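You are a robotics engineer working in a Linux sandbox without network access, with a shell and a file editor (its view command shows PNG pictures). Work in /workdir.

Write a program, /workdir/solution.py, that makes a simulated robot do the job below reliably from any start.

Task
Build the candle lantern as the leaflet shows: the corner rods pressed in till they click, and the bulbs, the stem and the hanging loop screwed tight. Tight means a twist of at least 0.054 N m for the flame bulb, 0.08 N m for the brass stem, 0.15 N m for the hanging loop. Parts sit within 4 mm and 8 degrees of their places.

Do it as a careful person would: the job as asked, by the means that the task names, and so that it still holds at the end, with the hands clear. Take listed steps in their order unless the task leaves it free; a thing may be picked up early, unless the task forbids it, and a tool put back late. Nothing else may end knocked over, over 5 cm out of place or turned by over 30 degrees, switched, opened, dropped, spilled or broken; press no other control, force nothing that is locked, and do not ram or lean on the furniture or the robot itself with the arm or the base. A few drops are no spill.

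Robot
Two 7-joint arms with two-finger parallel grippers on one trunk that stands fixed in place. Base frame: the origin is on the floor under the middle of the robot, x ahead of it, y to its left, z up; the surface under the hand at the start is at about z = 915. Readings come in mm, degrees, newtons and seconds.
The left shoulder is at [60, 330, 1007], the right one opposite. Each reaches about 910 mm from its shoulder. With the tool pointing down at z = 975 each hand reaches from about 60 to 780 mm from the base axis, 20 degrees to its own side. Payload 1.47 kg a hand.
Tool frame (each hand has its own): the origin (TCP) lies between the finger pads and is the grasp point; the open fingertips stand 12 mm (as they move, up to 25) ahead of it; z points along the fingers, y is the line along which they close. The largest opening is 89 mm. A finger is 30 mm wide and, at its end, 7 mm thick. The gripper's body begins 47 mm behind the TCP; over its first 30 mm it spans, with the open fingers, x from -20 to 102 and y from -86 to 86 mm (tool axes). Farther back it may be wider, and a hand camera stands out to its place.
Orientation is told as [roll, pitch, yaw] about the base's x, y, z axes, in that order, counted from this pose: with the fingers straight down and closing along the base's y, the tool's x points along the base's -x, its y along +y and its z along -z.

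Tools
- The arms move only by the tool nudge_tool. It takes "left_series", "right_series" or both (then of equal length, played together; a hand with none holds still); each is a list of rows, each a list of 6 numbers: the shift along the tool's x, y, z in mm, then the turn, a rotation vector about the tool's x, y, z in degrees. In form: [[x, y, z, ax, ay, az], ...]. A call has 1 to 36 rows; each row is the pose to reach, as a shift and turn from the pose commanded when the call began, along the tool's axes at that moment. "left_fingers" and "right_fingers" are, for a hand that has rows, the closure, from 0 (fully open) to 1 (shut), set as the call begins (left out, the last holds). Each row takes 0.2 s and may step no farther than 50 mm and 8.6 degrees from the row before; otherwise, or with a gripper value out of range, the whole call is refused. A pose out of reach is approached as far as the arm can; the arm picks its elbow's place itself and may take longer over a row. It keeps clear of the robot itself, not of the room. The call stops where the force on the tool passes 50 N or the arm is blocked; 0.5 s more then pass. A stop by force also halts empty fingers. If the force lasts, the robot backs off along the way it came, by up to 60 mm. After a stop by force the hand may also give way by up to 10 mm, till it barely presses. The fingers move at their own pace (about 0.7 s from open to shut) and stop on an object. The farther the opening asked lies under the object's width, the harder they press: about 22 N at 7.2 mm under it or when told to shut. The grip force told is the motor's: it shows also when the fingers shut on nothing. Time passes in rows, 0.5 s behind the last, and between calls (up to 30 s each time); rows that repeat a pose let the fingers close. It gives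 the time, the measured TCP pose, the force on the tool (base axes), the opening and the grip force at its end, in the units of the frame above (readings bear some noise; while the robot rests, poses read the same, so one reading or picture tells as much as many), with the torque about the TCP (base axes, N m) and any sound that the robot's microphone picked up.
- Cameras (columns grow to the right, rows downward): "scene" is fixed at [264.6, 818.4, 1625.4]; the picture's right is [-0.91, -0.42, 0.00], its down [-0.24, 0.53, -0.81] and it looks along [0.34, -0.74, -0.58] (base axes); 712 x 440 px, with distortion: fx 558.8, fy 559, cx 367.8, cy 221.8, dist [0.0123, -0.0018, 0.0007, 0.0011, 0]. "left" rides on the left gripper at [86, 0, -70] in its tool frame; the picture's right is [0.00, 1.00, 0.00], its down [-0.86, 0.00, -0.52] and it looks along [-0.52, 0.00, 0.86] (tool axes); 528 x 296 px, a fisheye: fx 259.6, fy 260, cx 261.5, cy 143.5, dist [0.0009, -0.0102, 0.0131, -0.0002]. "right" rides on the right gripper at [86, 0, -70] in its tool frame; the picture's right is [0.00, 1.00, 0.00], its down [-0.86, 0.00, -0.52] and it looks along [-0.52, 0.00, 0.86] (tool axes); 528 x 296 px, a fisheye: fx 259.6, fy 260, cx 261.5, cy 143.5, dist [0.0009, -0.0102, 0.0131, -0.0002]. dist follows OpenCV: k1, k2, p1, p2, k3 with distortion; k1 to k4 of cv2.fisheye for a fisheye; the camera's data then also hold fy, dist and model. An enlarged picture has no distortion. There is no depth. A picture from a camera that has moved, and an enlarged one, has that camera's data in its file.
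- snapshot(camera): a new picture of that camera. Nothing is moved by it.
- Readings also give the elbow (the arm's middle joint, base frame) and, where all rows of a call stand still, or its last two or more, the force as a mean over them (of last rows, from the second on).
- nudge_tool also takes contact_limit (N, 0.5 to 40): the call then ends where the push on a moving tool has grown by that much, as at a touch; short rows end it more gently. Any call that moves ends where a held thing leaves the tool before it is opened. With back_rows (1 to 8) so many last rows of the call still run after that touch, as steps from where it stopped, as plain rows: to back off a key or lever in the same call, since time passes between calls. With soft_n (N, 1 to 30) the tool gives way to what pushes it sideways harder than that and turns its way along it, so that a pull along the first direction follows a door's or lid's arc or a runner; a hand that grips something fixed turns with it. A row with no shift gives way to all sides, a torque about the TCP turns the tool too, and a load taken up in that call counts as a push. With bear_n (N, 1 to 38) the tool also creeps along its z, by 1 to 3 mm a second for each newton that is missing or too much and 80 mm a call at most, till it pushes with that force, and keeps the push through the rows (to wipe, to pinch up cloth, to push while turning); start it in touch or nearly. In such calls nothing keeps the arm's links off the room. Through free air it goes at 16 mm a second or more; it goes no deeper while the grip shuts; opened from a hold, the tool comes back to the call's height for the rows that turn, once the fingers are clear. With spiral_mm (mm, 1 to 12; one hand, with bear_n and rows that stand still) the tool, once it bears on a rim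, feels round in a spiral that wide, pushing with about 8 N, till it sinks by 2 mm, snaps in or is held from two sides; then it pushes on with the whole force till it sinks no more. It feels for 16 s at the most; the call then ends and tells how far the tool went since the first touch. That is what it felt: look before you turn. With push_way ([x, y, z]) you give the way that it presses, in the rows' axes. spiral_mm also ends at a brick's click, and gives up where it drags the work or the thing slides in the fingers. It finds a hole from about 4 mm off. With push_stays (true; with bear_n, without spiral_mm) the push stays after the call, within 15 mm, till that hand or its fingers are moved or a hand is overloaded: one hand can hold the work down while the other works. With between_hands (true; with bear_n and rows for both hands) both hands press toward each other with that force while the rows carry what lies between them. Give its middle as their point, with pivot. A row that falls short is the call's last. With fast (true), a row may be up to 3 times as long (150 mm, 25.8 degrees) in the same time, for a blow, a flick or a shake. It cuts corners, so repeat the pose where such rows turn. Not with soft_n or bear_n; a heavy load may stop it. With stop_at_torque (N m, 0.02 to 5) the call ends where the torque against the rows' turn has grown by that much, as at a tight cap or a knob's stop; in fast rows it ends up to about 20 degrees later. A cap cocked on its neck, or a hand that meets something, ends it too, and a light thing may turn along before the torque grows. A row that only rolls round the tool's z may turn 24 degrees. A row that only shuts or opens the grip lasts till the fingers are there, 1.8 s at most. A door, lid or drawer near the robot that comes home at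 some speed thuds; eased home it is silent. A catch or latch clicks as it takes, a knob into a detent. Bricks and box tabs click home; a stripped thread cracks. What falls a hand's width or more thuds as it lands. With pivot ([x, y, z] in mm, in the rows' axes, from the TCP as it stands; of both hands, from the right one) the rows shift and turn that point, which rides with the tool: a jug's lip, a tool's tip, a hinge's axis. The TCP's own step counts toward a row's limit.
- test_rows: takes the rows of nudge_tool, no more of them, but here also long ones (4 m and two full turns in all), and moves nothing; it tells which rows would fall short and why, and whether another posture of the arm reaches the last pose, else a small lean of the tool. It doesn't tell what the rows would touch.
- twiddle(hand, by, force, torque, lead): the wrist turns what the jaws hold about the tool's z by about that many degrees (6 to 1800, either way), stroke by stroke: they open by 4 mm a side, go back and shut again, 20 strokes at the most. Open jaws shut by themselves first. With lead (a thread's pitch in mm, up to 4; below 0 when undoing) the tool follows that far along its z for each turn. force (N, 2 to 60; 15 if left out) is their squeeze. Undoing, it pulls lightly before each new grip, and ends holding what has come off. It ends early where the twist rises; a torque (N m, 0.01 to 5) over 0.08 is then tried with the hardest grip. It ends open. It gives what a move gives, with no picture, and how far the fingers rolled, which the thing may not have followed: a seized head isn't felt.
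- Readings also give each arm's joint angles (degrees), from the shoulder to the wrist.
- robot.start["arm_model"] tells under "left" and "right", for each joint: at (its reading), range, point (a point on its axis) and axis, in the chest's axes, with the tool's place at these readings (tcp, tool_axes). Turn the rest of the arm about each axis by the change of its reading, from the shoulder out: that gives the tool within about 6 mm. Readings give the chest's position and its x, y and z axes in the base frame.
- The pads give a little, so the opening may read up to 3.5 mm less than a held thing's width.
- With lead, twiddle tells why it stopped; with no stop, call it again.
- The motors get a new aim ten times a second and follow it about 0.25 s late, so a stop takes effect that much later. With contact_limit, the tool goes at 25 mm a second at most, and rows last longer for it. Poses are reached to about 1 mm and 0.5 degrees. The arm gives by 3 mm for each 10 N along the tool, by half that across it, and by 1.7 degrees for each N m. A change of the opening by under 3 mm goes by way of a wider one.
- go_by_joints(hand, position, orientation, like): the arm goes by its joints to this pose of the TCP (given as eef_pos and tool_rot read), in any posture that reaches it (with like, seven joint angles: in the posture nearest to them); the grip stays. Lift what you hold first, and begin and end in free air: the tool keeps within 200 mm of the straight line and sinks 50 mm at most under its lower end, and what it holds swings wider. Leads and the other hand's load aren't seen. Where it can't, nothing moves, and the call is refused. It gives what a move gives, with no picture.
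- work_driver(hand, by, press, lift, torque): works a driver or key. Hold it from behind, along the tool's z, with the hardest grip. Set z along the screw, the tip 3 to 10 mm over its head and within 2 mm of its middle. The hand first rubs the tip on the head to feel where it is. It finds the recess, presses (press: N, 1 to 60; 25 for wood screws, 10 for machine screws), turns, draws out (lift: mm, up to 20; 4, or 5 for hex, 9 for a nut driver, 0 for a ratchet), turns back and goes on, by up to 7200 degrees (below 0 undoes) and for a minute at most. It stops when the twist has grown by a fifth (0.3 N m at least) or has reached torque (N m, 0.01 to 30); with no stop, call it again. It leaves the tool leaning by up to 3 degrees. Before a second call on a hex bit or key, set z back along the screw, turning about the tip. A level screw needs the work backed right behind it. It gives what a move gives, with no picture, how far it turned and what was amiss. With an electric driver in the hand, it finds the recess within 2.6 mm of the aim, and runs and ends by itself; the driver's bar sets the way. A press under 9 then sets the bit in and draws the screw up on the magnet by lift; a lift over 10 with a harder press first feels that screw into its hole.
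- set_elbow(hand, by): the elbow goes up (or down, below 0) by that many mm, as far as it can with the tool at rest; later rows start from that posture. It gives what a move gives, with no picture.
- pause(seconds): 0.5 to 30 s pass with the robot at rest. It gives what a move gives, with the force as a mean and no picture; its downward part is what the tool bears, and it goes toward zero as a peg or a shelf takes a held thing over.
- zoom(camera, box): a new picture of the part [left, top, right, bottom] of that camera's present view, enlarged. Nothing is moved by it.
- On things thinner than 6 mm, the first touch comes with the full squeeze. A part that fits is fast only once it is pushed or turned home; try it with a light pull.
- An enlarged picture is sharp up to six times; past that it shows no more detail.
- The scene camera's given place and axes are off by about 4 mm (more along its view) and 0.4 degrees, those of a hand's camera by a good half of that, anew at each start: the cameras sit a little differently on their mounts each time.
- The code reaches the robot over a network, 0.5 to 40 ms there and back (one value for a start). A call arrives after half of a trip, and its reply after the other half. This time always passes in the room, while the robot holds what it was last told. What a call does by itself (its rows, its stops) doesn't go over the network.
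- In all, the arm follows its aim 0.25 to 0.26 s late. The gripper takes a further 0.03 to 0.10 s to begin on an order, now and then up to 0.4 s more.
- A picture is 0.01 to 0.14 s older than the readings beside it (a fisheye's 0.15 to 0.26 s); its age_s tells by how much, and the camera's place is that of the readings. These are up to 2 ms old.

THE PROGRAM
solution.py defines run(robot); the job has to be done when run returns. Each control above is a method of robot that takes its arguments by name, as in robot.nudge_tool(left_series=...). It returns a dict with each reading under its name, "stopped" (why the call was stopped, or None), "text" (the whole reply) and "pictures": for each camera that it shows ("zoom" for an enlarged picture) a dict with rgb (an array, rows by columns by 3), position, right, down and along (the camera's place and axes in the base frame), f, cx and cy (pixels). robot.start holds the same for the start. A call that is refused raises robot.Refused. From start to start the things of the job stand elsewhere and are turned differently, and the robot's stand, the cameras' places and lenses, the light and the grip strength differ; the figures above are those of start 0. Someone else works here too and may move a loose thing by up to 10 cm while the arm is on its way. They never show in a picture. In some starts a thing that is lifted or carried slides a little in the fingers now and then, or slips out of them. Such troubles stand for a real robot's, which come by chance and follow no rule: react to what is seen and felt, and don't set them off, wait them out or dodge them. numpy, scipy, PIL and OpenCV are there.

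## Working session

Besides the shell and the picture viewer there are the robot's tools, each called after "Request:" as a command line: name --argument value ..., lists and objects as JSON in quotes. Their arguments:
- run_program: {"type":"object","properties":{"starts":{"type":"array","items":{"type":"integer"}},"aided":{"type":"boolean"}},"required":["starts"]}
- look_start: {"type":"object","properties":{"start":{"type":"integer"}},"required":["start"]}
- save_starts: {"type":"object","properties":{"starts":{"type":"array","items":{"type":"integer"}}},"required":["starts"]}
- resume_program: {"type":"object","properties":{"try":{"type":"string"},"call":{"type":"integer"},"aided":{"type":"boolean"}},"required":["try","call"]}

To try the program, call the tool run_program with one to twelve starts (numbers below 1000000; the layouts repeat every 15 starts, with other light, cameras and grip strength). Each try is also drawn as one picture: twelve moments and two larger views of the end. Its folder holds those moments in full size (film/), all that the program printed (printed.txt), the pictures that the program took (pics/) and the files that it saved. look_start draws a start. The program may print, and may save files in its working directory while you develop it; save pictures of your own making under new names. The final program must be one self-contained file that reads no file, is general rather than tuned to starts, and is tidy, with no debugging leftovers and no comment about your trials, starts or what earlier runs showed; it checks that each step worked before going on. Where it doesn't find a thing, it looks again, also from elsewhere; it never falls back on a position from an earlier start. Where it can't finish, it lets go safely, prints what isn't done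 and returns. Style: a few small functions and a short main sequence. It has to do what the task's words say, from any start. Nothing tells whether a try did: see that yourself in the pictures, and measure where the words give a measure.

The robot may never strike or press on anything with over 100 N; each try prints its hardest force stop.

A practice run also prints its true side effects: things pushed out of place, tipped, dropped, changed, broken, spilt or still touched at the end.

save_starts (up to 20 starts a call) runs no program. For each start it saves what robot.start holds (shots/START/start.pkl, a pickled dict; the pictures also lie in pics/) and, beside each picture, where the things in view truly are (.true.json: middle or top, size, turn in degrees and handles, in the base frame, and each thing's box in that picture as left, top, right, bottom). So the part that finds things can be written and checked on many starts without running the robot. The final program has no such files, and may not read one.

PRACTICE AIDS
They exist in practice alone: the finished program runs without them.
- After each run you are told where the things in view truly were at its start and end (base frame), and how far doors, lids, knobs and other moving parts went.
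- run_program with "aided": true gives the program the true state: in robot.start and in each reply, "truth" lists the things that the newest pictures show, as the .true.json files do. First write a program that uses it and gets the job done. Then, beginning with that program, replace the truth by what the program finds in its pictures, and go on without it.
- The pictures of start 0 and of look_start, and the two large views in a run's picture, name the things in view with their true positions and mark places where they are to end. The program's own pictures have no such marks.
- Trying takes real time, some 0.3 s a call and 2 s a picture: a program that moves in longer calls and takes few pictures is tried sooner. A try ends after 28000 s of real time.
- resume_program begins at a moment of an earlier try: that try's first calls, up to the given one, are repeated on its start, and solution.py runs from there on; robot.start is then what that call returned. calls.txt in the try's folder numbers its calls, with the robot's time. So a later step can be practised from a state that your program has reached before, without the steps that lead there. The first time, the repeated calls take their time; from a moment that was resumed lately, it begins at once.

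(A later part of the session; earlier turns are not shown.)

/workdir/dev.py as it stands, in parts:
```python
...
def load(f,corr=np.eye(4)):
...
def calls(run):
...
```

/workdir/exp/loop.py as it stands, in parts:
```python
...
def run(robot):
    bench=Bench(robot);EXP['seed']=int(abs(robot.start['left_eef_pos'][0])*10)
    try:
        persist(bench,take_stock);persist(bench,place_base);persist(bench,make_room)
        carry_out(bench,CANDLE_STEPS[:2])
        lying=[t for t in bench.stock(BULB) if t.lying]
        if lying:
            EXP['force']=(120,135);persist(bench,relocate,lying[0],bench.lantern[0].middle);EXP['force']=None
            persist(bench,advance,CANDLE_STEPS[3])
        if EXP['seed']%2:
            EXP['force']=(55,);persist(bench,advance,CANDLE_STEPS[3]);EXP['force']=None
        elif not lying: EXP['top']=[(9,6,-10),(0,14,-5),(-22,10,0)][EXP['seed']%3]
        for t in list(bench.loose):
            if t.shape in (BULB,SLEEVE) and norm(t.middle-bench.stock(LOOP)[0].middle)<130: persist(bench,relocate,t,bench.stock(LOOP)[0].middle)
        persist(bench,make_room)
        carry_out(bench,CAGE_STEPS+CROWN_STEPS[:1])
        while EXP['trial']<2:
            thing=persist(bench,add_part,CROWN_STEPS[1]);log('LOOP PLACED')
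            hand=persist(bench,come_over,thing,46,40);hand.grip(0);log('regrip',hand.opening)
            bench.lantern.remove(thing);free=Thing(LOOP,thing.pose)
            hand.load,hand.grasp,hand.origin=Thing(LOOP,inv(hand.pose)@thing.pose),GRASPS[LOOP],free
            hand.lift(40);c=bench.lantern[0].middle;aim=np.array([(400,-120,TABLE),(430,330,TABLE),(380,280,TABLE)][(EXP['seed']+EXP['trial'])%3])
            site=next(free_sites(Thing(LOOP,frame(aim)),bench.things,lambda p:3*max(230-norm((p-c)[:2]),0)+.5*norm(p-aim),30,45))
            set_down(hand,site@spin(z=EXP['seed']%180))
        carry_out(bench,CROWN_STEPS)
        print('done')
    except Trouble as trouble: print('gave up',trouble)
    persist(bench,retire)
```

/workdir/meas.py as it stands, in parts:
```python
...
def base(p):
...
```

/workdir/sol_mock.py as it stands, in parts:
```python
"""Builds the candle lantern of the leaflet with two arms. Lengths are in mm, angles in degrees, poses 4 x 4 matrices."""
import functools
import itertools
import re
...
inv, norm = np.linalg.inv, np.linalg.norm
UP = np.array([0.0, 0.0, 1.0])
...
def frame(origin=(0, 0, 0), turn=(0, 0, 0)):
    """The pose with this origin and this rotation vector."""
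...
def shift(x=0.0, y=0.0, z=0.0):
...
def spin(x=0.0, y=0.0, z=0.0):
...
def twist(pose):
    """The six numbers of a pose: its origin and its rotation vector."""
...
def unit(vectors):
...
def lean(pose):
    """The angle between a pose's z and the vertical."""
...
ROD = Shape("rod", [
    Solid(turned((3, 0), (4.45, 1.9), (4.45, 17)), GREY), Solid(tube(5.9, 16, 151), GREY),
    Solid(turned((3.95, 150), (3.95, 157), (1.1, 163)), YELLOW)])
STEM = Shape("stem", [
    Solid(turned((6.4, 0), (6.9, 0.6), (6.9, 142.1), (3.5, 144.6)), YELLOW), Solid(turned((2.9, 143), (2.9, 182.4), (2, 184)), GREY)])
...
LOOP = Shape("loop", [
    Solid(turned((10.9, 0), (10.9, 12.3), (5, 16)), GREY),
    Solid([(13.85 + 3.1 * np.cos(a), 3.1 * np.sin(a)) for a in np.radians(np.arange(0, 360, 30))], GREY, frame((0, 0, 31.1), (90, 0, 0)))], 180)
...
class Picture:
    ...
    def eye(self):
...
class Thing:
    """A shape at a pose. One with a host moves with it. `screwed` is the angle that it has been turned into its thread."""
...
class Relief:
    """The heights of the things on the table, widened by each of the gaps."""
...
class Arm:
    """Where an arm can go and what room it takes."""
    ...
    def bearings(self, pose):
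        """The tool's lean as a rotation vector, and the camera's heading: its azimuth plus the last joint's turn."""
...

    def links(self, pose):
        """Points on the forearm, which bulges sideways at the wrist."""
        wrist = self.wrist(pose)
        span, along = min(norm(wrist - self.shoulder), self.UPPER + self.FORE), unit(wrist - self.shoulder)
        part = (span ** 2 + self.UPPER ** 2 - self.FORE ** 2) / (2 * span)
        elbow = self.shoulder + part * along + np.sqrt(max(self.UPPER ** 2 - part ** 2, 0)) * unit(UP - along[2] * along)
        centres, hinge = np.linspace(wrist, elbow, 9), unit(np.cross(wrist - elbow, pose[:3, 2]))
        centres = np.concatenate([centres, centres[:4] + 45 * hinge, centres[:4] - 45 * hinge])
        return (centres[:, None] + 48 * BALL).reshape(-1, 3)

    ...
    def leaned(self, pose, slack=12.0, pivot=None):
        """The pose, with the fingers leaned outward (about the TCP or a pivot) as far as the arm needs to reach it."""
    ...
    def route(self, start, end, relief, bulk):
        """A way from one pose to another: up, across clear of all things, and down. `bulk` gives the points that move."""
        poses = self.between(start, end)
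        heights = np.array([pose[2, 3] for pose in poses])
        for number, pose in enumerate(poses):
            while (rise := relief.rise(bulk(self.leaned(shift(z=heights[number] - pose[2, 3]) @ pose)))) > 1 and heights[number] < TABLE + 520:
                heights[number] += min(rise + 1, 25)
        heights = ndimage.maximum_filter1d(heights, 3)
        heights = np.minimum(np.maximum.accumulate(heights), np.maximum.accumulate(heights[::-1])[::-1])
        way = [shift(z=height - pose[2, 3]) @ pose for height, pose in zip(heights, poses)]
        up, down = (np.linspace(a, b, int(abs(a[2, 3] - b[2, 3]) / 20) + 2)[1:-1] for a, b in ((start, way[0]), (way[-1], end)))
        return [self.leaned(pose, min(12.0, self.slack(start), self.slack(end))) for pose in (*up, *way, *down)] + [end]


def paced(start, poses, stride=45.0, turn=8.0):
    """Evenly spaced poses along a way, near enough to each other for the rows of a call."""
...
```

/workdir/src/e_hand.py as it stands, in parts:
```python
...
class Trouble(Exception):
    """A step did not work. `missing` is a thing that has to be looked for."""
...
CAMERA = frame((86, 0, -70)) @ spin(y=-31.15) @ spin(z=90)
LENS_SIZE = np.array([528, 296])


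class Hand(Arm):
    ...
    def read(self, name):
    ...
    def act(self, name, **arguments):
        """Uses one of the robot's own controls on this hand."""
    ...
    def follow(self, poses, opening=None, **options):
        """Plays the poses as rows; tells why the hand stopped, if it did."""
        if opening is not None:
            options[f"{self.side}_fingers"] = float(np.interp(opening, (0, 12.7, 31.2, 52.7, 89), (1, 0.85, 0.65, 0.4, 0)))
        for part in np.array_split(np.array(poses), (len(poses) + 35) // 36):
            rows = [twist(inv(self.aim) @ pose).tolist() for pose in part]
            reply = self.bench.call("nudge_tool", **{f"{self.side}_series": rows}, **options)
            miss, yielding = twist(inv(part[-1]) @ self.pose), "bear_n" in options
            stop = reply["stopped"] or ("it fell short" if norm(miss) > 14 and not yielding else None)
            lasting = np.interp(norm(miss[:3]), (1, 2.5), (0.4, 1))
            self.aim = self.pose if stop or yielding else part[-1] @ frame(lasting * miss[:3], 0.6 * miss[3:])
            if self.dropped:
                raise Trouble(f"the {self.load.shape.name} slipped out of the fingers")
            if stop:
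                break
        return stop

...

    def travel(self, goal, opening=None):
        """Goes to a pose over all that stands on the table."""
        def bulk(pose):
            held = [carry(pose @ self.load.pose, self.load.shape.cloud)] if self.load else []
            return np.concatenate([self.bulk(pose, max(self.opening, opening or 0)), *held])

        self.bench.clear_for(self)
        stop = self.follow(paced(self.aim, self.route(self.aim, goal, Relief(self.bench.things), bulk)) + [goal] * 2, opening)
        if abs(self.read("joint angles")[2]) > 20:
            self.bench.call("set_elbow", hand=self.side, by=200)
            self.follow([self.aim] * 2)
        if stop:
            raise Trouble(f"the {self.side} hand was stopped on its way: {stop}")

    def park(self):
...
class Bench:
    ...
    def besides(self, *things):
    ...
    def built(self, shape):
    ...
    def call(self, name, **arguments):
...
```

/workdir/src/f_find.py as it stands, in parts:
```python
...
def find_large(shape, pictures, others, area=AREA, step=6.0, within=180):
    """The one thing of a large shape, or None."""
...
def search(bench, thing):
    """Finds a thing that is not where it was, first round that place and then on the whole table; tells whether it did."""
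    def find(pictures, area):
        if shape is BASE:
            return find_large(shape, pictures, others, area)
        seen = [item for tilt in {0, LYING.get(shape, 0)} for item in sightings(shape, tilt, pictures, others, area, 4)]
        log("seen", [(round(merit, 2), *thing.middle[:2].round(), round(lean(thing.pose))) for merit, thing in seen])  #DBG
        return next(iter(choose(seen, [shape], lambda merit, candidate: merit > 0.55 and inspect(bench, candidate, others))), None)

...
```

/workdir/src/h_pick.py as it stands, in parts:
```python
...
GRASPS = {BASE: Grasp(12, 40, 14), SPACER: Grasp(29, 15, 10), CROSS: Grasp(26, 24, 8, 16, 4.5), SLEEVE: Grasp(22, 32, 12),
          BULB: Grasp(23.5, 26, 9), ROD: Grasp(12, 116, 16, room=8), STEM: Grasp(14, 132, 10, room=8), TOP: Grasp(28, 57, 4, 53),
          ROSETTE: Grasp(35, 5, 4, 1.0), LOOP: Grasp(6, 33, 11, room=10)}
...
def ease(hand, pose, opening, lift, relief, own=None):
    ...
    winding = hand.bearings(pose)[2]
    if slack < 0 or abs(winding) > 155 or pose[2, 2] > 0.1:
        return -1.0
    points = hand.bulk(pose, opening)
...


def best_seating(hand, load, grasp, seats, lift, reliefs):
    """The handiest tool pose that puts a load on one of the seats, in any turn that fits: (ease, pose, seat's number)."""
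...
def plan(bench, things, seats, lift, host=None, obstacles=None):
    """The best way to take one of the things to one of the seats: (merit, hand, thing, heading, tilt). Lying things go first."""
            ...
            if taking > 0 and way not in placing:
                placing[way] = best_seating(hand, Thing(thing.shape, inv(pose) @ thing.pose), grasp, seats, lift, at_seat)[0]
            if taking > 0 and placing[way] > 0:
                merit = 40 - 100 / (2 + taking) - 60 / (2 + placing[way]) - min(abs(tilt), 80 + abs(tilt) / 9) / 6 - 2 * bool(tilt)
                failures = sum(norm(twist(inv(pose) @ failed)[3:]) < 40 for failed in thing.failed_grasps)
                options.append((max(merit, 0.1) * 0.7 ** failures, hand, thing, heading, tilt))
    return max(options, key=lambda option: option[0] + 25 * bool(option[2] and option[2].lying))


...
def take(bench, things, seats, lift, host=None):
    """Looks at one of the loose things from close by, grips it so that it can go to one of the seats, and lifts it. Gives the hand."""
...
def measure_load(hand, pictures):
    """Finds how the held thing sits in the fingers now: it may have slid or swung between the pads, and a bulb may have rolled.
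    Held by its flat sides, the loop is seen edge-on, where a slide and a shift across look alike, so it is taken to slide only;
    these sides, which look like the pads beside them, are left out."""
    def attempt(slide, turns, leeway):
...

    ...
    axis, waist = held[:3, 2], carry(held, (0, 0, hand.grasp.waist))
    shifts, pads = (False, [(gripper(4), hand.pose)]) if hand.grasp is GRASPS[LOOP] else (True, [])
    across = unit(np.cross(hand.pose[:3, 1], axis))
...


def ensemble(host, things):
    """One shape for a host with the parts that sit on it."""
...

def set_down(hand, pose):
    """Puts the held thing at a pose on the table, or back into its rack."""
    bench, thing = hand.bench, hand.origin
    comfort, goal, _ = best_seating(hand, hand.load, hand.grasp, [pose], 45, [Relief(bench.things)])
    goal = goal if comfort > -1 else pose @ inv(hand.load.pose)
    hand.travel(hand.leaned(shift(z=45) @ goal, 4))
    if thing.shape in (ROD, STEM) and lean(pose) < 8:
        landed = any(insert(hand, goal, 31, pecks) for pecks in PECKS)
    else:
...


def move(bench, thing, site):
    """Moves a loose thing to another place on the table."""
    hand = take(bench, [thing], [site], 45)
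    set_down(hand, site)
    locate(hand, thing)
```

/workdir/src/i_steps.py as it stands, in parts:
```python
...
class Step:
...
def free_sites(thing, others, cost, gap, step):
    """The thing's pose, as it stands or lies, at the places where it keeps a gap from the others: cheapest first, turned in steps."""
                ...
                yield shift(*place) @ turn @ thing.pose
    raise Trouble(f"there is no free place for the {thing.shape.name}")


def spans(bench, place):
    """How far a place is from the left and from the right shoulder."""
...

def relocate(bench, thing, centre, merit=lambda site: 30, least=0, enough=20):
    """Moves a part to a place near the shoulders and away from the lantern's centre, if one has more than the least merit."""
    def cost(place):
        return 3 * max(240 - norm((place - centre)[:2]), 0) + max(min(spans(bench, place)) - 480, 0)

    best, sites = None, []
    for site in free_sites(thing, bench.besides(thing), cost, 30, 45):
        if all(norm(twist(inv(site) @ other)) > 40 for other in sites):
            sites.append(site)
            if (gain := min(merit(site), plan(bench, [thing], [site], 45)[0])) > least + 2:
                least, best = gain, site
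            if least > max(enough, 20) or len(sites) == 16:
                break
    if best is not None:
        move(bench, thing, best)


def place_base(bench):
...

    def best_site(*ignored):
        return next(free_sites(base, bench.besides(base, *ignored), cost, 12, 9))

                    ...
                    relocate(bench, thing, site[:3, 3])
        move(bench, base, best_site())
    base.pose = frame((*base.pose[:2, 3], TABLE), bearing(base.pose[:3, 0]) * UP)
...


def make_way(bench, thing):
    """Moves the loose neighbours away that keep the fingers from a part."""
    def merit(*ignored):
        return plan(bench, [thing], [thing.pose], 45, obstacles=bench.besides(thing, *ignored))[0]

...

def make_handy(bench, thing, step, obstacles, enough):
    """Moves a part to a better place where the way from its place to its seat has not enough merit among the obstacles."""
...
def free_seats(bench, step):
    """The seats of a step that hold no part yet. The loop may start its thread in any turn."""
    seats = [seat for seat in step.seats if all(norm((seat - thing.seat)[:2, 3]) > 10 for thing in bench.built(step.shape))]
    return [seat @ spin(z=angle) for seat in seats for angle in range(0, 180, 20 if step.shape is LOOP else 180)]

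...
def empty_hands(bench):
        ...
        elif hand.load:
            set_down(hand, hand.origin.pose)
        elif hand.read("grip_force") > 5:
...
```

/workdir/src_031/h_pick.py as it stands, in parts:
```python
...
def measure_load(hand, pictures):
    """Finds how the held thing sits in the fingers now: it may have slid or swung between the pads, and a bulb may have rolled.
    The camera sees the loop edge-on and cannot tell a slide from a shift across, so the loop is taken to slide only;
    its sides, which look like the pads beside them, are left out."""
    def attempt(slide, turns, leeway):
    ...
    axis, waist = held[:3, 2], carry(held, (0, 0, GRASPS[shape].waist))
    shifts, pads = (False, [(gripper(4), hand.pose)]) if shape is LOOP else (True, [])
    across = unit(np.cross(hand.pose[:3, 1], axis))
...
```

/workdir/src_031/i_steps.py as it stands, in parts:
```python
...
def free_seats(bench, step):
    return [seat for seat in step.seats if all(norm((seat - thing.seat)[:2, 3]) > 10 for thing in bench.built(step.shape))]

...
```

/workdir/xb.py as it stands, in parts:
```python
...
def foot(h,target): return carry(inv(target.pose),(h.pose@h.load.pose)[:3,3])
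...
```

```bash
cd /workdir; cp -r src src_033; cat dbg.py dev.py | head -120; ls runs | tail -30; python3 -c "
import pickle,numpy as np
s=pickle.load(open('shots/0/start.pkl','rb'))
for k in ('left','right'):
    m=s['arm_model'][k];print(k);[print(a,np.round(m[a],2).tolist()) for a in m]
"
```

```text
import os,time,pickle
import numpy as np,cv2
STATE={'n':0,'t':0,'bench':None}
def fmt(v):
    if isinstance(v,np.ndarray) and v.ndim==0: v=float(v)
    if isinstance(v,np.ndarray) and v.shape==(4,4):
        return f"<{v[0,3]:.1f},{v[1,3]:.1f},{v[2,3]-915:.1f} y{np.degrees(np.arctan2(v[1,0],v[0,0])):.1f} l{np.degrees(np.arccos(np.clip(v[2,2],-1,1))):.1f}>"
    if isinstance(v,(np.ndarray,list,tuple)): return '['+' '.join(fmt(x) for x in v)+']'
    if isinstance(v,(float,np.floating)): return f'{v:.2f}'.rstrip('0').rstrip('.') if abs(v)<10 else f'{v:.1f}'.rstrip('0').rstrip('.')
    return str(v)
def log(*a,show=None):
    open('log.txt','a').write(f"{STATE['n']} {STATE['t']:.0f}s "+' '.join(fmt(x) for x in a)+'\n')
    if show:
        pic=show[0];im=pic.image.clip(0,255).astype(np.uint8)
        for (sh,po),col in zip(show[1],[(0,255,0),(255,0,255),(0,200,255)]*9):
            P,_=sh.outline(po,pic.eye,300+int(3*sh.radius));P=P[pic.shows(P,[o for o in (show[2] if len(show)>2 else []) if tuple(o)[0] is not sh])]
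            for u in pic.project(P): cv2.circle(im,tuple((u*16).astype(int)),8,col,-1,cv2.LINE_AA,4)
        cv2.imwrite(f"o{STATE['n']:03d}_{a[0].strip()}.jpg",im[...,::-1])
def trace(bench,name,args,r):
    STATE['n']+=1;STATE['t']=bench.reading['time'];STATE['bench']=bench
    x=' | '.join(l for l in r['text'].split('\n') if not l.startswith(('left_','right_','chest','time','left joints','right joints','stops so far')) and l.strip())
    x=x.replace("the force on the tool changed by as much as was asked; the commanded pose now lies on the row's line, as far along as the tool got",'touch')
    s=args.get('hand') or args.get('camera') or ('left' if 'left_series' in args else 'right' if 'right_series' in args else bench.at_work.side)
    R=bench.reading
    if s in('left','right'):
        open('trace.txt','a').write(f"{STATE['n']} {R['time']} {name} {s} rows={len(args.get(s+'_series',[]))} {({k:v for k,v in args.items() if 'series' not in k})} p={R[s+'_eef_pos']} r={R[s+'_tool_rot']} F={R[s+'_ft_force']} M={R[s+'_moment']} o={R[s+'_opening']} g={R[s+'_grip_force']} J={R[s+'_joint angles']} {x if name!='zoom' else ''}\n")
    if name not in('zoom','set_elbow') and x and not x.endswith('touch'): log('   !',name,x[:260])
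    if name=='zoom':
        h=[h for h in bench.hands if h.side==s]
        if h: pickle.dump((STATE['n'],s,h[0].pose,h[0].opening,h[0].camera,r.get('truth'),h[0].load and (h[0].load.shape.name,h[0].load.pose),[(t.shape.name,t.pose) for t in bench.things]),open('zooms.pkl','ab'))
import glob,json,time,pickle,sys,os
def log(*a,**k):
    import dbg;print(" ".join(dbg.fmt(x) for x in a))
for _f in sorted(glob.glob('/workdir/src/*.py')): exec(compile(open(_f).read(),_f,'exec'))
from PIL import Image
np.set_printoptions(precision=2,suppress=True,linewidth=170)
def load(f,corr=np.eye(4)):
    d=json.load(open(f[:-4]+'.json'));d['rgb']=np.array(Image.open(f).convert('RGB'));G=np.eye(4);G[:3,:3]=np.array([d['right'],d['down'],d['along']]).T;G[:3,3]=d['position'];p=Picture(d,G@corr);p.given=G;p.rgb=d['rgb'];p.name=f;return p
def zooms(run): return [load(f) for f in sorted(glob.glob(f'/workdir/runs/{run}*/pics/*zoom.png'))]
def overlay(pic,items,s=1.0,n=500,others=()):
    im=cv2.resize(getattr(pic,'rgb',pic.image.astype(np.uint8)),None,fx=s,fy=s,interpolation=cv2.INTER_CUBIC)
    for sh,po in items:
        P,_=sh.outline(po,pic.eye,n);P=P[pic.shows(P,others)]
        for u in (pic.project(P)+.5)*s-.5: cv2.circle(im,tuple((u*16).astype(int)),8,(0,255,0),-1,cv2.LINE_AA,4)
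    return im
def sheet(ims,out='/workdir/v/a.png',cols=3):
    h=max(i.shape[0] for i in ims);w=max(i.shape[1] for i in ims)
    ims=[np.pad(i,((0,h-i.shape[0]),(0,w-i.shape[1]),(0,0))) for i in ims]
    while len(ims)%cols:ims.append(ims[0]*0)
    Image.fromarray(np.vstack([np.hstack(ims[i:i+cols]) for i in range(0,len(ims),cols)])).save(out)
def side(pc,o,w,h,s):
    d=np.array(o[:2])-pc.eye[:2];d/=np.linalg.norm(d);e=np.array([d[1],-d[0],0])
    u,z=np.meshgrid(np.arange(-w*s,w*s)/s,np.arange(h[1]*s,h[0]*s,-1)/s)
    P=np.array([o[0],o[1],915])+u[...,None]*e+z[...,None]*[0,0,1]
    g=pc.project(P).astype(np.float32);im=cv2.remap(pc.rgb,g[...,0],g[...,1],cv2.INTER_CUBIC)
    st=5 if s>4 else 20
    for k in range(h[0],h[1]):
        if k%st==0: cv2.line(im,(0,int((h[1]-k)*s)),(im.shape[1],int((h[1]-k)*s)),(0,160,255),1);cv2.putText(im,str(k),(2,int((h[1]-k)*s)-2),0,.4,(255,0,0))
    for k in range(-w,w):
        if k%st==0: cv2.line(im,(int((k+w)*s),0),(int((k+w)*s),im.shape[0]),(0,160,255),1)
    return im
def ray(pc,u): return pc.pose[:3,:3]@np.append((np.asarray(u,float)-pc.centre)/pc.focal,1)
def onz(pc,u,z):
    d=ray(pc,u);return pc.eye+d*(z-pc.eye[2])/d[2]
def tri(obs):
    M=np.zeros((3,3));b=np.zeros(3)
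    for pc,u in obs:
        d=unit(ray(pc,u));m=np.eye(3)-np.outer(d,d);M+=m;b+=m@pc.eye
    return np.linalg.solve(M,b)
def Z(run):
    f=open(f'/workdir/runs/{run}/zooms.pkl','rb');o=[]
    while 1:
        try:o.append(pickle.load(f))
        except EOFError:return o
SHAPES={s.name:s for s in (BASE,SPACER,CROSS,SLEEVE,BULB,ROD,STEM,TOP,ROSETTE,LOOP,ROD_RACK,BULB_RACK,LEAFLET)}
def true_near(tr,name,p):
    c=[t for t in tr or [] if name.split()[-1] in t['name']]
    return min(c,key=lambda t:norm(np.array(t['centre'])-p)) if c else None
def replay(run):
    zs=Z(run);fs=sorted(glob.glob(f'/workdir/runs/{run}/pics/*zoom.png'),key=lambda f:int(os.path.basename(f).split('_')[0]))
    return {z[0]:(z,f) for z,f in zip([z for z in zs],fs)} if len(zs)==len(fs) else print('count',len(zs),len(fs))
def pic_at(R,n):
    z,f=R[n];p=load(f);p.z=z
    if isinstance(z[4],tuple):
        p.tool=inv(z[4][0])@z[2];p.pose=p.tool@old_cam(R,z[1])
    else: p.tool=z[2];p.pose=z[2]@z[4]
    p.blockers=[(gripper(round(z[3])),p.tool)];return p
_C={}
def old_cam(R,side):
    z,f=next(R[k] for k in sorted(R) if R[k][0][1]==side)
    if f not in _C:
        p=load(f,);p.pose=CAMERA
        s=snap(Fingertips,[np.eye(4)],p,np.eye(3),7.7,.7);s,sh=fit(Fingertips,s,[p],(3,3,3,.1,.1,.1),spans=(1.6,1,.7,.5));assert sh>.85
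        _C[f]=inv(s)@CAMERA
    return _C[f]
def calls(run):
    import ast;o={}
    for l in open(f'/workdir/runs/{run}/trace.txt'):
        n=int(l.split()[0]);g=lambda k:np.array(ast.literal_eval(re.search(' '+k+r'=(\[.*?\])',l)[1]))
        P=frame(g('p'));P[:3,:3]=Rotation.from_euler('xyz',g('r'),degrees=True).as_matrix()*(-1,1,-1)
        o[n]=dict(pose=P,F=g('F'),M=g('M'),line=l,name=l.split()[2],side=l.split()[3])
    return o
029_start48
029_start49
029_start50
029_start51
029_start52
030_start49
030_start53
030_start54
030_start55
030_start56
030_start57
030_start58
030_start59
031_start128
031_start129
031_start130
031_start131
031_start132
031_start133
031_start134
031_start135
032_start120
032_start121
032_start123
032_start124
032_start125
032_start126
032_start127
032_start132
033_start123
left
at [55.73, -14.49, -17.11, 92.17, -4.31, 101.67, -141.75]
range [[-175.0, 175.0], [-116.0, 118.0], [-175.0, 175.0], [-3.0, 181.0], [-175.0, 175.0], [-95.0, 178.0], [-175.0, 175.0]]
point [[60.0, 330.0, 0.0], [60.0, 330.0, 0.0], [18.7, 390.6, 283.7], [58.9, 359.1, 296.2], [313.6, 165.6, 441.2], [313.6, 165.6, 441.2], [373.2, 118.6, 344.2]]
axis [[0.0, 0.0, -1.0], [0.83, 0.56, 0.0], [0.14, -0.21, -0.97], [0.63, 0.77, -0.07], [-0.77, 0.61, -0.2], [0.62, 0.79, 0.0], [0.0, 0.0, 1.0]]Traceback (most recent call last):
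  File "<string>", line 5, in <module>
    m=s['arm_model'][k];print(k);[print(a,np.round(m[a],2).tolist()) for a in m]
                                          ~~~~~~~~^^^^^^^^
    return _wrapfunc(a, 'round', decimals=decimals, out=out)
    return _wrapit(obj, method, *args, **kwds)
    result = getattr(arr, method)(*args, **kwds)
numpy._core._exceptions._UFuncOutputCastingError: Cannot cast ufunc 'multiply' output from dtype('float64') to dtype('bool') with casting rule 'same_kind'
```

```bash
cd /workdir; python3 -c "
import pickle,numpy as np
s=pickle.load(open('shots/0/start.pkl','rb'))
m=s['arm_model']['right'];[print(a,np.round(m[a],2).tolist()) for a in ('at','range','point','axis')]
"
cat > jj.py <<'E'
from dev import *
import ast
for run in sys.argv[1:]:
    C=calls(run);out={'left':[],'right':[]}
    for n,c in C.items():
        J=np.array(ast.literal_eval(re.search(r' J=(\[.*?\])',c['line'])[1]));a=Arm((60,330 if c['side']=='left' else -330,1007));_,az,w=a.bearings(c['pose'])
        out[c['side']].append((*J,az,w,lean(c['pose']@spin(x=180)),c['pose'][2,3]-915))
    for s,o in out.items():
        o=np.array(o);k=(abs(o[:,2])<6)&(o[:,9]<5)
        print(run,s,len(o),'J1+az',np.percentile(o[k,0]+o[k,7],[5,50,95]).round(),'J7-w',np.percentile(o[k,6]-o[k,8],[5,50,95]).round(),'|J3|',np.percentile(abs(o[:,2]),[50,75,90,99,100]).round(),'low&J3>25',((abs(o[:,2])>25)&(o[:,10]<200)).sum(),'J6',o[:,5].min(),'lean',o[:,9].max().round())
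E
python3 jj.py 031_start128 031_start129 031_start132 031_start135 028_start120 028_start123
```

```text
at [65.85, -27.31, -24.73, 100.26, -11.45, 104.59, -139.3]
range [[-175.0, 175.0], [-116.0, 118.0], [-175.0, 175.0], [-3.0, 181.0], [-175.0, 175.0], [-95.0, 178.0], [-175.0, 175.0]]
point [[60.0, -330.0, 0.0], [60.0, -330.0, 0.0], [5.0, -452.7, 260.3], [42.4, -423.0, 282.2], [289.3, -231.1, 442.0], [289.3, -231.1, 442.0], [346.9, -181.6, 345.0]]
axis [[0.0, 0.0, 1.0], [-0.91, 0.41, 0.0], [-0.19, -0.42, 0.89], [-0.68, 0.71, 0.19], [0.73, 0.63, 0.25], [-0.65, 0.76, -0.0], [0.0, -0.0, -1.0]]
031_start128 left 487 J1+az [-4. -2.  1.] J7-w [-0.  1.  1.] |J3| [13. 18. 26. 33. 33.] low&J3>25 41 J6 59.2 lean 30.0
031_start128 right 169 J1+az [ 50.  82. 104.] J7-w [-71. -14. -11.] |J3| [12. 20. 23. 36. 36.] low&J3>25 0 J6 43.4 lean 31.0
031_start129 left 113 J1+az [1. 1. 1.] J7-w [-1. -0.  0.] |J3| [14. 21. 29. 29. 29.] low&J3>25 23 J6 53.8 lean 30.0
031_start129 right 480 J1+az [-2.  3. 65.] J7-w [-96. -59.  73.] |J3| [15. 20. 27. 38. 43.] low&J3>25 20 J6 57.6 lean 31.0
031_start132 left 655 J1+az [-6. -1.  6.] J7-w [-1.  0.  2.] |J3| [16. 23. 35. 41. 56.] low&J3>25 5 J6 54.0 lean 30.0
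031_start132 right 442 J1+az [-29.  30.  67.] J7-w [-267.   -8.    4.] |J3| [15. 21. 27. 36. 45.] low&J3>25 13 J6 54.5 lean 31.0
031_start135 left 427 J1+az [-4. -2.  3.] J7-w [-1.  0.  1.] |J3| [13. 18. 22. 29. 39.] low&J3>25 33 J6 -8.6 lean 56.0
031_start135 right 208 J1+az [4. 4. 4.] J7-w [264. 265. 265.] |J3| [16. 21. 27. 34. 34.] low&J3>25 12 J6 50.4 lean 31.0
028_start120 left 278 J1+az [-6.  1.  6.] J7-w [-1. -0.  1.] |J3| [11. 22. 27. 34. 40.] low&J3>25 0 J6 21.9 lean 45.0
028_start120 right 163 J1+az [-64. -21.  70.] J7-w [-266.   -5.  155.] |J3| [18. 28. 36. 42. 42.] low&J3>25 0 J6 66.9 lean 31.0
028_start123 left 331 J1+az [-2.  1.  4.] J7-w [-0.  0.  1.] |J3| [16. 18. 21. 37. 45.] low&J3>25 17 J6 12.8 lean 56.0
028_start123 right 312 J1+az [-23.  15.  58.] J7-w [-155.   10.  286.] |J3| [17. 22. 26. 29. 45.] low&J3>25 32 J6 47.9 lean 31.0
```

```bash
cd /workdir; cat > jd.py <<'E'
from dev import *
import ast
from scipy.optimize import least_squares
s=pickle.load(open('shots/0/start.pkl','rb'))
def fk(side,J):
    m=s['arm_model'][side];T=np.eye(4)
    for a,p,x,j in zip(m['at'],m['point'],m['axis'],J): T=T@frame(p,np.array(x)*(j-a))@shift(*-np.array(p))
    P=frame(m['tcp']);P[:3,:3]=np.array(m['tool_axes']).T;return shift(z=1007)@T@P
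rows=[]
for run in sys.argv[1:]:
    C=calls(run);last=None
    for n,c in C.items():
        J=np.array(ast.literal_eval(re.search(r' J=(\[.*?\])',c['line'])[1]))
        if abs(J[2])<25 or (last is not None and abs(J-last).max()<15): continue
        last=J;sd=1 if c['side']=='left' else -1
        a=Arm((60,330*sd,1007));_,az,w=a.bearings(c['pose']);P=fk(c['side'],J);like=np.array([-sd*az,0,0,100,0,90,sd*w])
        r=least_squares(lambda q:np.r_[twist(inv(P)@fk(c['side'],q))*30,q-like],like).x
        D=np.array([(fk(c['side'],J+(r-J)*t)@shift(z=20)-P@shift(z=20))[:3,3] for t in np.linspace(0,1,9)])
        rows.append((abs(J[2]),norm(D,axis=1).max(),D[:,2].min(),r[2],sd,abs(r-J).max(),lean(c['pose']@spin(x=180))))
rows=np.array(sorted(rows));print(len(rows));print(rows[::max(1,len(rows)//25)].round());print(rows[-5:].round())
E
python3 jd.py 031_start128 031_start129 031_start132 031_start135 032_start121
```

```text
110
[[ 25.   2.  -2.  -0.   1.  25.   1.]
 [ 25.   5.  -0.  -0.   1.  35.   0.]
 [ 26.   3.  -3.   0.  -1.  26.   2.]
 [ 26.   3.  -3.   0.  -1.  26.   1.]
 [ 27.   3.  -3.   0.  -1.  27.   0.]
 [ 27.  14.  -0.   0.  -1.  52.   0.]
 [ 27.   1.  -1.  -0.  -1.  27.   0.]
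 [ 28.   6.   0.   0.  -1.  34.   0.]
 [ 28.   3.  -3.   0.  -1.  28.   2.]
 [ 29.  14.  -0.  -0.   1.  53.   0.]
 [ 29.   3.  -3.   0.   1.  29.   0.]
 [ 30.   0.  -0.   0.   1.  30.   0.]
 [ 30.   2.  -2.  -0.   1.  30.   0.]
 [ 31.  23.  -0.   0.  -1.  65.   0.]
 [ 31.   6.  -6.   0.   1.  31.   2.]
 [ 32.   7.   0.   0.   1.  38.   0.]
 [ 33.   3.  -3.  -0.   1.  33.   0.]
 [ 33.   5.  -5.   0.   1.  33.  30.]
 [ 33.   7.  -7.   0.   1.  33.   0.]
 [ 34.   4.  -0.   0.   1.  40.   0.]
 [ 35.   7.  -7.  -0.   1.  35.   2.]
 [ 36.   6.  -6.  -0.   1.  36.   4.]
 [ 36.   6.  -6.  -0.   1.  36.   6.]
 [ 37.   6.  -6.   0.   1.  37.   0.]
 [ 38.  12. -11.   5.  -1.  43.  31.]
 [ 39.  11. -11.  -7.   1.  46.  40.]
 [ 43.  15. -14.  -0.  -1.  43.   0.]
 [ 51.   7.  -7.  -0.   1.  51.   0.]]
[[ 45.  12. -11.   0.  -1.  44.  10.]
 [ 46.  21. -19.  -0.   1.  46.   6.]
 [ 49.  17. -16.  -0.   1.  49.   0.]
 [ 51.   7.  -7.  -0.   1.  51.   0.]
 [ 56.  17. -16.  -0.   1.  56.   2.]]
```

```bash
cd /workdir; python3 - <<'E'
import re
def sub(f,a,b):
    s=open(f).read();assert s.count(a)==1,(f,a,s.count(a));open(f,'w').write(s.replace(a,b))
D,Eh,F,H,I=['src/'+x for x in ('d_room.py','e_hand.py','f_find.py','h_pick.py','i_steps.py')]
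sub('src/a_head.py','import functools\n','import contextlib\nimport functools\n')
sub(D,'''    def links(self, pose):
        """Points on the forearm, which bulges sideways at the wrist."""
        wrist = self.wrist(pose)
        span, along = min(norm(wrist - self.shoulder), self.UPPER + self.FORE), unit(wrist - self.shoulder)
        part = (span ** 2 + self.UPPER ** 2 - self.FORE ** 2) / (2 * span)
        elbow = self.shoulder + part * along + np.sqrt(max(self.UPPER ** 2 - part ** 2, 0)) * unit(UP - along[2] * along)
''','''    def forearm(self, pose):
        """The places of the wrist and of the elbow, which is kept up."""
        wrist = self.wrist(pose)
        span, along = min(norm(wrist - self.shoulder), self.UPPER + self.FORE), unit(wrist - self.shoulder)
        part = (span ** 2 + self.UPPER ** 2 - self.FORE ** 2) / (2 * span)
        return wrist, self.shoulder + part * along + np.sqrt(max(self.UPPER ** 2 - part ** 2, 0)) * unit(UP - along[2] * along)

    def bend(self, pose):
        """The sine of the angle by which the tool points below the forearm. Near zero the wrist may flip over."""
        along = unit(np.subtract(*self.forearm(pose)))
        return pose[:3, 2] @ unit(along[2] * along - UP)

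    def links(self, pose):
        """Points on the forearm, which bulges sideways at the wrist."""
        wrist, elbow = self.forearm(pose)
''')
sub(D,'''        """A way from one pose to another: up, across clear of all things, and down. `bulk` gives the points that move."""''',
'''        """A way from one pose to another, in legs: up and across, each ending clear of all things, and last down.
        `bulk` gives the points that move."""''')
sub(D,'''        return [self.leaned(pose, min(12.0, self.slack(start), self.slack(end))) for pose in (*up, *way, *down)] + [end]
''','''        first, *further = np.array_split(np.array(way), len(way) // 28 + 1)
        slack = min(12.0, self.slack(start), self.slack(end))
        return [[self.leaned(pose, slack) for pose in leg] for leg in ([*up, *first], *further, [*down, end])]
''')
sub(Eh,'''        stop = self.follow(paced(self.aim, self.route(self.aim, goal, Relief(self.bench.things), bulk)) + [goal] * 2, opening)
        if abs(self.read("joint angles")[2]) > 20:
            self.bench.call("set_elbow", hand=self.side, by=200)
            self.follow([self.aim] * 2)
        if stop:
            raise Trouble(f"the {self.side} hand was stopped on its way: {stop}")
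''','''        *high, down = self.route(self.aim, goal, Relief(self.bench.things), bulk)
        for leg in high:
            stop = self.follow(paced(self.aim, leg), opening)
            if stop in (None, FELL_SHORT):
                self.unwind()
            if stop:
                break
        if stop := stop or self.follow(paced(self.aim, down) + [goal] * 2):
            raise Trouble(f"the {self.side} hand was stopped on its way: {stop}")
''')
sub(Eh,'''    def travel(self, goal, opening=None):''','''    def unwind(self):
        """Where the elbow has drifted aside or the wrist has flipped over, takes up the plain posture again, in free air."""
        pose, joints, side = self.pose, self.read("joint angles"), np.sign(self.shoulder[1])
        if (abs(joints[2]) > 20 or abs(joints[4]) > 100) and pose[2, 2] < -0.75:
            _, azimuth, winding = self.bearings(pose)
            orientation = Rotation.from_matrix(pose[:3, :3] * (-1, 1, -1)).as_euler("xyz", degrees=True)
            with contextlib.suppress(Trouble):
                self.act("go_by_joints", position=pose[:3, 3].tolist(), orientation=orientation.tolist(),
                         like=[-side * azimuth, 0, 0, 100, 0, 90, side * winding])

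    def travel(self, goal, opening=None):''')
sub(Eh,'''("it fell short" if''','''(FELL_SHORT if''')
sub(Eh,'''LENS_SIZE = np.array([528, 296])
''','''LENS_SIZE = np.array([528, 296])
FELL_SHORT = "it fell short"
''')
sub(F,'''            return find_large(shape, pictures, others, area)''','''            return find_large(ensemble(thing, bench.lantern), pictures, others, area)''')
sub(H,'''abs(winding) > 155 or pose[2, 2] > 0.1:''','''abs(winding) > 155 or pose[2, 2] > -0.45 or hand.bend(pose) < 0.1:''')
sub(H,'''grasp, seats, lift, at_seat)[0]
            if taking > 0 and placing[way] > 0:
                merit = 40 - 100 / (2 + taking) - 60 / (2 + placing[way]) - min(abs(tilt), 80 + abs(tilt) / 9) / 6 - 2 * bool(tilt)
''','''grasp, seats, lift, at_seat)
            if taking > 0 and placing[way][0] > 0:
                leaning = 180 - min(lean(pose), lean(placing[way][1]))
                merit = 40 - 100 / (2 + taking) - 60 / (2 + placing[way][0]) - leaning / 6 - 2 * bool(tilt)
''')
sub(H,'''    Held by its flat sides, the loop is seen edge-on, where a slide and a shift across look alike, so it is taken to slide only;
    these sides, which look like the pads beside them, are left out."""''','''    The camera sees the loop edge-on and cannot tell a slide from a shift across, so the loop is taken to slide only;
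    its sides, which look like the pads beside them, are left out."""''')
sub(H,'''if hand.grasp is GRASPS[LOOP] else''','''if shape is LOOP else''')
sub(H,'''def set_down(hand, pose):
    """Puts the held thing at a pose on the table, or back into its rack."""
    bench, thing = hand.bench, hand.origin
    comfort, goal, _ = best_seating(hand, hand.load, hand.grasp, [pose], 45, [Relief(bench.things)])
    goal = goal if comfort > -1 else pose @ inv(hand.load.pose)
    hand.travel(hand.leaned(shift(z=45) @ goal, 4))
    if thing.shape in (ROD, STEM) and lean(pose) < 8:''','''def set_down(hand, sites):
    """Puts the held thing on the handiest of some sites on the table, or back into its rack."""
    bench, thing = hand.bench, hand.origin
    comfort, goal, _ = best_seating(hand, hand.load, hand.grasp, sites, 45, [Relief(bench.things)])
    goal = goal if comfort > -1 else sites[0] @ inv(hand.load.pose)
    hand.travel(hand.leaned(shift(z=45) @ goal, 4))
    if thing.shape in (ROD, STEM) and lean(sites[0]) < 8:''')
sub(H,'''def move(bench, thing, site):
    """Moves a loose thing to another place on the table."""
    hand = take(bench, [thing], [site], 45)
    set_down(hand, site)''','''def move(bench, thing, sites):
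    """Moves a loose thing to one of some sites on the table."""
    hand = take(bench, [thing], sites, 45)
    set_down(hand, sites)''')
sub(I,'''def relocate(bench, thing, centre, merit=lambda site: 30, least=0, enough=20):
    """Moves a part to a place near the shoulders and away from the lantern's centre, if one has more than the least merit."""
    def cost(place):
        return 3 * max(240 - norm((place - centre)[:2]), 0) + max(min(spans(bench, place)) - 480, 0)

    best, sites = None, []
    for site in free_sites(thing, bench.besides(thing), cost, 30, 45):
        if all(norm(twist(inv(site) @ other)) > 40 for other in sites):
            sites.append(site)
            if (gain := min(merit(site), plan(bench, [thing], [site], 45)[0])) > least + 2:
                least, best = gain, site
            if least > max(enough, 20) or len(sites) == 16:
                break
    if best is not None:
        move(bench, thing, best)
''','''def handy_sites(bench, thing, others, centre):
    """Some free sites that differ well from each other, near the shoulders and away from the lantern's centre."""
    def cost(place):
        return 3 * max(240 - norm((place - centre)[:2]), 0) + max(min(spans(bench, place)) - 480, 0)

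    sites = []
    for site in free_sites(thing, others, cost, 30, 45):
        if all(norm(twist(inv(site) @ other)) > 40 for other in sites):
            sites.append(site)
        if len(sites) == 24:
            return sites


def relocate(bench, thing, centre, merit=lambda site: 30, least=0, enough=20):
    """Moves a part to a handy site, if one has more than the least merit."""
    best = None
    for site in handy_sites(bench, thing, bench.besides(thing), centre):
        if (gain := min(merit(site), plan(bench, [thing], [site], 45)[0])) > least + 2:
            least, best = gain, site
        if least > max(enough, 20):
            break
    if best is not None:
        move(bench, thing, [best])


def stand_up(bench, thing):
    """Stands a lying part on its foot. Where no hand can well do that as it lies, it is first laid down in another way."""
    def merit(pose):
        return plan(bench, [Thing(thing.shape, pose)], sites, 45, obstacles=others)[0]

    others, centre = bench.besides(thing), bench.lantern[0].middle
    sites = handy_sites(bench, Thing(thing.shape, frame(thing.middle)), others, centre)
    if (now := merit(thing.pose)) < 12:
        relocate(bench, thing, centre, merit, now, 18)
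    move(bench, thing, sites)
''')
sub(I,'move(bench, base, best_site())','move(bench, base, [best_site()])')
sub(I,'set_down(hand, hand.origin.pose)','set_down(hand, [hand.origin.pose])')
sub(I,'''    """The seats of a step that hold no part yet. The loop may start its thread in any turn."""
    seats = [seat for seat in step.seats if all(norm((seat - thing.seat)[:2, 3]) > 10 for thing in bench.built(step.shape))]
    return [seat @ spin(z=angle) for seat in seats for angle in range(0, 180, 20 if step.shape is LOOP else 180)]''',
'''    return [seat for seat in step.seats if all(norm((seat - thing.seat)[:2, 3]) > 10 for thing in bench.built(step.shape))]''')
sub(I,'''        make_way(bench, thing)
        make_handy(bench, thing, step, bench.besides(thing), 19 if thing.lying else 0)''','''        make_way(bench, thing)
        if thing.lying and thing.shape is LOOP:
            stand_up(bench, thing)
        make_handy(bench, thing, step, bench.besides(thing), 18 if thing.lying else 0)''')
E
sed -i "s/set_down(hand,site@spin(z=EXP\['seed'\]%180))/set_down(hand,[site@spin(z=EXP['seed']%180)])/" exp/loop.py
grep -n "bearing((inv(host.pose @ seat)" src/i_steps.py; cat mock2.py; python3 build.py; cp solution.py sol_mock.py
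cat > jb.py <<'E'
from dev import *
import ast
rows=[]
for run in sys.argv[1:]:
    for n,c in calls(run).items():
        J=np.array(ast.literal_eval(re.search(r' J=(\[.*?\])',c['line'])[1]));sd=1 if c['side']=='left' else -1
        if abs(J[5])<35: rows.append((J[5],J[4],J[2],np.degrees(np.arcsin(Arm((60,330*sd,1007)).bend(c['pose']))),180-lean(c['pose']),c['pose'][2,3]-915))
rows=np.array(sorted(rows));print(rows[::max(1,len(rows)//20)].round())
E
python3 jb.py 031_start135 028_start120 028_start123 028_start126
```

```text
293:    turn = bearing((inv(host.pose @ seat) @ hand.pose @ hand.load.pose)[:3, 0]) if step.shape is LOOP else 0
import sys,pickle,time,io,contextlib
src=open('mock.py').read().replace('import solution as S','import sol_mock as S').replace('from solution import','from sol_mock import')
exec(src[:src.index('def stock(bench)')])
from scipy.spatial import cKDTree
L=pickle.load(open('layouts.pkl','rb'))
def gap(t,T):
    P=np.concatenate([carry(o.pose,o.shape.cloud)[:,:2] for o in T if o.shape not in(LEAFLET,FENCE,ROD,STEM)])
    return cKDTree(P).query(carry(t.pose,t.shape.cloud)[:,:2])[0].min()
def layout(seed):
    r=np.random.default_rng(seed);T=[Thing(SH[a],p) for a,p in L[1+seed%14]];f=lambda s:next(t for t in T if t.shape is s)
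    K=[t for t in T if t.shape in(LEAFLET,LEAFLET_STAND,FENCE,ROD_RACK,BULB_RACK,ROD,STEM)]
    for s,j in((BASE,60),(CROSS,35),(TOP,35)):
        for _ in range(999):
            t=Thing(s,frame(f(s).pose[:3,3]+[*r.uniform(-j,j,2),0],(0,0,r.uniform(-25,25) if s is BASE else r.uniform(0,90))))
            if gap(t,K)>25 and t.pose[0,3]<(660 if s is BASE else 715): break
        K.append(t)
    lying=r.random()<.3;y0=f(BULB_RACK).pose[1,3]
    for s in SMALL_PARTS:
        while 1:
            p=np.array([r.uniform(297,812),r.uniform(y0-145,y0+130+(100 if r.random()<.5 else 0)) if s in(SLEEVE,BULB) and r.random()<.6 else r.uniform(y0+50,y0+440),TABLE])
            t=Thing(s,frame(p,(0,0,r.uniform(0,360)+90*(s is BULB and lying)))@resting(s,96 if s is BULB and lying else 0))
            if min(norm(p[:2]-(60,330)),norm(p[:2]-(60,-330)))<795 and gap(t,K)>(12 if t.lying else 23) and Relief(K[:8]).top(p)<TABLE and all(norm((o.middle-p)[:2])>75 for o in K if o.shape in(BASE,TOP)): break
        lying=lying and s is not BULB;K.append(t)
    return K
class Stop(Exception):pass
def stop(bench,*a): raise Stop
S.search=stop
def one(seed):
    def stock(bench):
        bench.robot.b=bench;T=layout(seed);bench.fixtures=[t for t in T if t.shape not in GRASPS];bench.loose=[t for t in T if t.shape in GRASPS]
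    S.take_stock=stock;OUT.clear();t=time.time();buf=io.StringIO()
    with contextlib.redirect_stdout(buf):
        try: run(Robot(seed%15))
        except Stop: print('STOP')
    ms=[(float(re.search(r' (-?[\d.]+) (left|right|None)',o)[1]),o.split(' <')[0][5:],o) for o in OUT if o.startswith('plan')]
    return f"== {seed} {time.time()-t:.0f}s {buf.getvalue().strip()!r} moves {[o.split(' <')[0][9:] for o in OUT if o.startswith('set down')]} low {[m[2][5:] for m in sorted(ms)[:3] if m[0]<20]} {[o for o in OUT if o.startswith(('REACH','TROUBLE'))][:4]}"
if __name__=='__main__':
    for s in sys.argv[1:]:
        for seed in (range(*map(int,s.split('-'))) if '-' in s else [int(s)]): print(one(seed),flush=True)
[[ -9.  55. -25.   2.  56.  88.]
 [  1. 100. -12.   0.  56.  81.]
 [  2.  91. -10.   2.  56.  88.]
 [  2.  91. -10.   2.  56.  88.]
 [  2.  91. -10.   2.  56.  88.]
 [  5. 110.  -8.  -4.  56.  65.]
 [  5. 111.  -7.  -5.  56.  64.]
 [  6. 109.  -8.  -4.  56.  64.]
 [ 11. 123.  -3. -12.  56.  35.]
 [ 11. 123.  -3. -12.  56.  35.]
 [ 13.  93.  20.  -0.  56.  55.]
 [ 13. 100.  20.  -4.  56.  28.]
 [ 13. 100.  20.  -4.  56.  28.]
 [ 14.  87.  20.   2.  56.  73.]
 [ 14.  85.  19.   4.  56.  80.]
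 [ 14.  85.  19.   4.  56.  80.]
 [ 22.  48. -22.  24.  45. 115.]
 [ 22.  48. -22.  24.  45. 115.]
 [ 22.  48. -22.  24.  45. 115.]
 [ 22.  48. -22.  24.  45. 115.]
 [ 27.  37. -22.  32.  45. 167.]
 [ 31.  25.  10.  39.  36. 116.]
 [ 31.  25.  10.  39.  36. 116.]
 [ 33.  -8.  10.  45.  28.  93.]
 [ 33.  -9.  10.  45.  28.  93.]]
```

```bash
cd /workdir; cat > ed.py <<'E'
def sub(f,a,b):
    s=open(f).read();assert s.count(a)==1,(f,a,s.count(a));open(f,'w').write(s.replace(a,b))
A,B,C,D,Eh,F,H,I=['src/'+x for x in ('a_head.py','b_shapes.py','c_vision.py','d_room.py','e_hand.py','f_find.py','h_pick.py','i_steps.py')]
E
python3 - <<'E'
from ed import *
sub(I,'''        if all(norm(twist(inv(site) @ other)) > 40 for other in sites):
            sites.append(site)
        if len(sites) == 24:
            return sites
''','''        if all(norm(twist(inv(site) @ other)) > 40 for other in sites):
            sites.append(site)
            yield site
        if len(sites) == 24:
            return
''')
sub(I,'''    sites = handy_sites(bench, Thing(thing.shape, frame(thing.middle)), others, centre)''','''    sites = list(handy_sites(bench, Thing(thing.shape, frame(thing.middle)), others, centre))''')
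sub(I,'''    raise Trouble(f"there is no free place for the {thing.shape.name}")
''','')
sub(I,'cost, 12, 9))','cost, 12, 9), base.pose)')
E
python3 build.py; cp solution.py sol_mock.py; (timeout 400 python3 mock.py 028_start120 028_start123 028_start126 > m1.txt 2>&1 &) ; timeout 400 python3 mock3.py 1 4 12 > m3.txt 2>&1; sleep 5; cat m1.txt m3.txt
```

```text
Trying again: no rosette was found.
Trying again: no rosette was found.
Trying again: no rosette was found.
Trying again: no rosette was found.
Trying again: no rosette was found.
Trying again: no rosette was found.
Trying again: no rosette was found.
Gave up: no rosette was found. Not done: rod, rod, rod, rod, stem, top frame, rosette, loop.
== 120 40 s
base 30.8 left 0 0; set down base <535.0,125.0,-6.0 y-53.4 l0.0> [-0.3 0.6 -0.5]; spacer 32.4 left 30 0; cross 28.8 left 0 0; sleeve 30 left 300 0; sleeve 30 left 315 0; sleeve 29.3 right 225 0; sleeve 24.6 right 15 20; bulb 19.9 left 179.8 -50; bulb 30.4 left 315 0; bulb 30.2 right 60 0; bulb 24.1 left 225 -20; TROUBLE no rosette was found; TROUBLE no rosette was found; TROUBLE no rosette was found; TROUBLE no rosette was found; TROUBLE no rosette was found; TROUBLE no rosette was found; TROUBLE no rosette was found; TROUBLE no rosette was found
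The lantern is built.
== 123 66 s
base 27.5 right 90 6; set down base <435.0,75.0,-6.0 y-58.8 l0.0> [-0.4 0.3 -1.1]; loop 28.9 left 0 0; set down loop <530.0,395.0,-4.0 y-27.6 l0.0> [0 0.2 -0.1]; spacer 28.3 left 300 0; cross 28.6 left 0 0; sleeve 30 right 15 0; sleeve 30 left 315 0; sleeve 30 right 30 0; sleeve 29.8 right 0 0; bulb 29.6 right -179.9 -90; set down bulb <347.5,-221.3,10.9 y26.6 l96.1> [-0.4 0.3 -1.1]; bulb 18.9 right 165.1 -50; bulb 30.4 left 315 0; bulb 30.3 right 315 0; bulb 29.9 right 120 0; rod 30.8 right 60 0; rod 30.8 right 60 0; rod 30.7 right 60 0; rod 27.7 right 300 6; stem 31.9 right 300 0; top frame 32.1 left 0 0; rosette 27.2 right 30 6; loop 30.2 left 0 0
The lantern is built.
== 126 67 s
base 30.8 left 0 0; set down base <485.0,35.0,-6.0 y1.3 l0.0> [-0.5 0.2 0.9]; rosette 32.7 left 330 0; set down rosette <505.0,395.0,-4.0 y76.3 l0.0> [-0.5 0.2 0.9]; spacer 29.3 right 30 6; cross 28.3 left 90 0; sleeve 30 right 30 0; sleeve 30 right 15 0; sleeve 28.9 right 150 0; sleeve 23.2 right 15 28; top frame 32.7 left 0 0; set down top frame <425.0,290.0,-4.0 y31.8 l0.0> [-0.5 0.2 0.9]; bulb 28.9 right 179.1 -105; set down bulb <527.5,-222.9,10.9 y-47.3 l96.1> [0.3 -0.5 -0.1]; bulb 19.2 left 179.1 -50; bulb 30.4 right 60 0; bulb 30.4 left 315 0; bulb 26.3 right 150 -6; rod 30.7 right 60 0; rod 30.6 right 60 0; rod 30.5 right 60 0; rod 27.8 right 15 6; stem 31.5 right 285 0; top frame 31.8 left 0 0; rosette 30.2 left 285 0; loop 29.9 left 0 0
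== 1 loop [313. -85.] base [390. 135.]
  10 no hand can take the loop to its place  -1 None 0 0 None
  70 no hand can take the loop to its place  -1 None 0 0 None
  130 no hand can take the loop to its place  -1 None 0 0 None
  190 no hand can take the loop to its place  -1 None 0 0 None
  250 no hand can take the loop to its place  -1 None 0 0 None
  310 no hand can take the loop to its place  -1 None 0 0 None
== 4 loop [535. 350.] base [522. 114.]
  40 no hand can take the loop to its place  -1 None 0 0 None
  100 no hand can take the loop to its place  -1 None 0 0 None
  160 no hand can take the loop to its place  -1 None 0 0 None
  220 no hand can take the loop to its place  -1 None 0 0 None
  280 no hand can take the loop to its place  -1 None 0 0 None
  340 no hand can take the loop to its place  -1 None 0 0 None
== 12 loop [332. 202.] base [514.  94.]
  120 no hand can take the loop to its place  -1 None 0 0 None
  180 no hand can take the loop to its place  -1 None 0 0 None
  240 no hand can take the loop to its place  -1 None 0 0 None
  300 no hand can take the loop to its place  -1 None 0 0 None
  0 no hand can take the loop to its place  -1 None 0 0 None
  60 no hand can take the loop to its place  -1 None 0 0 None
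```

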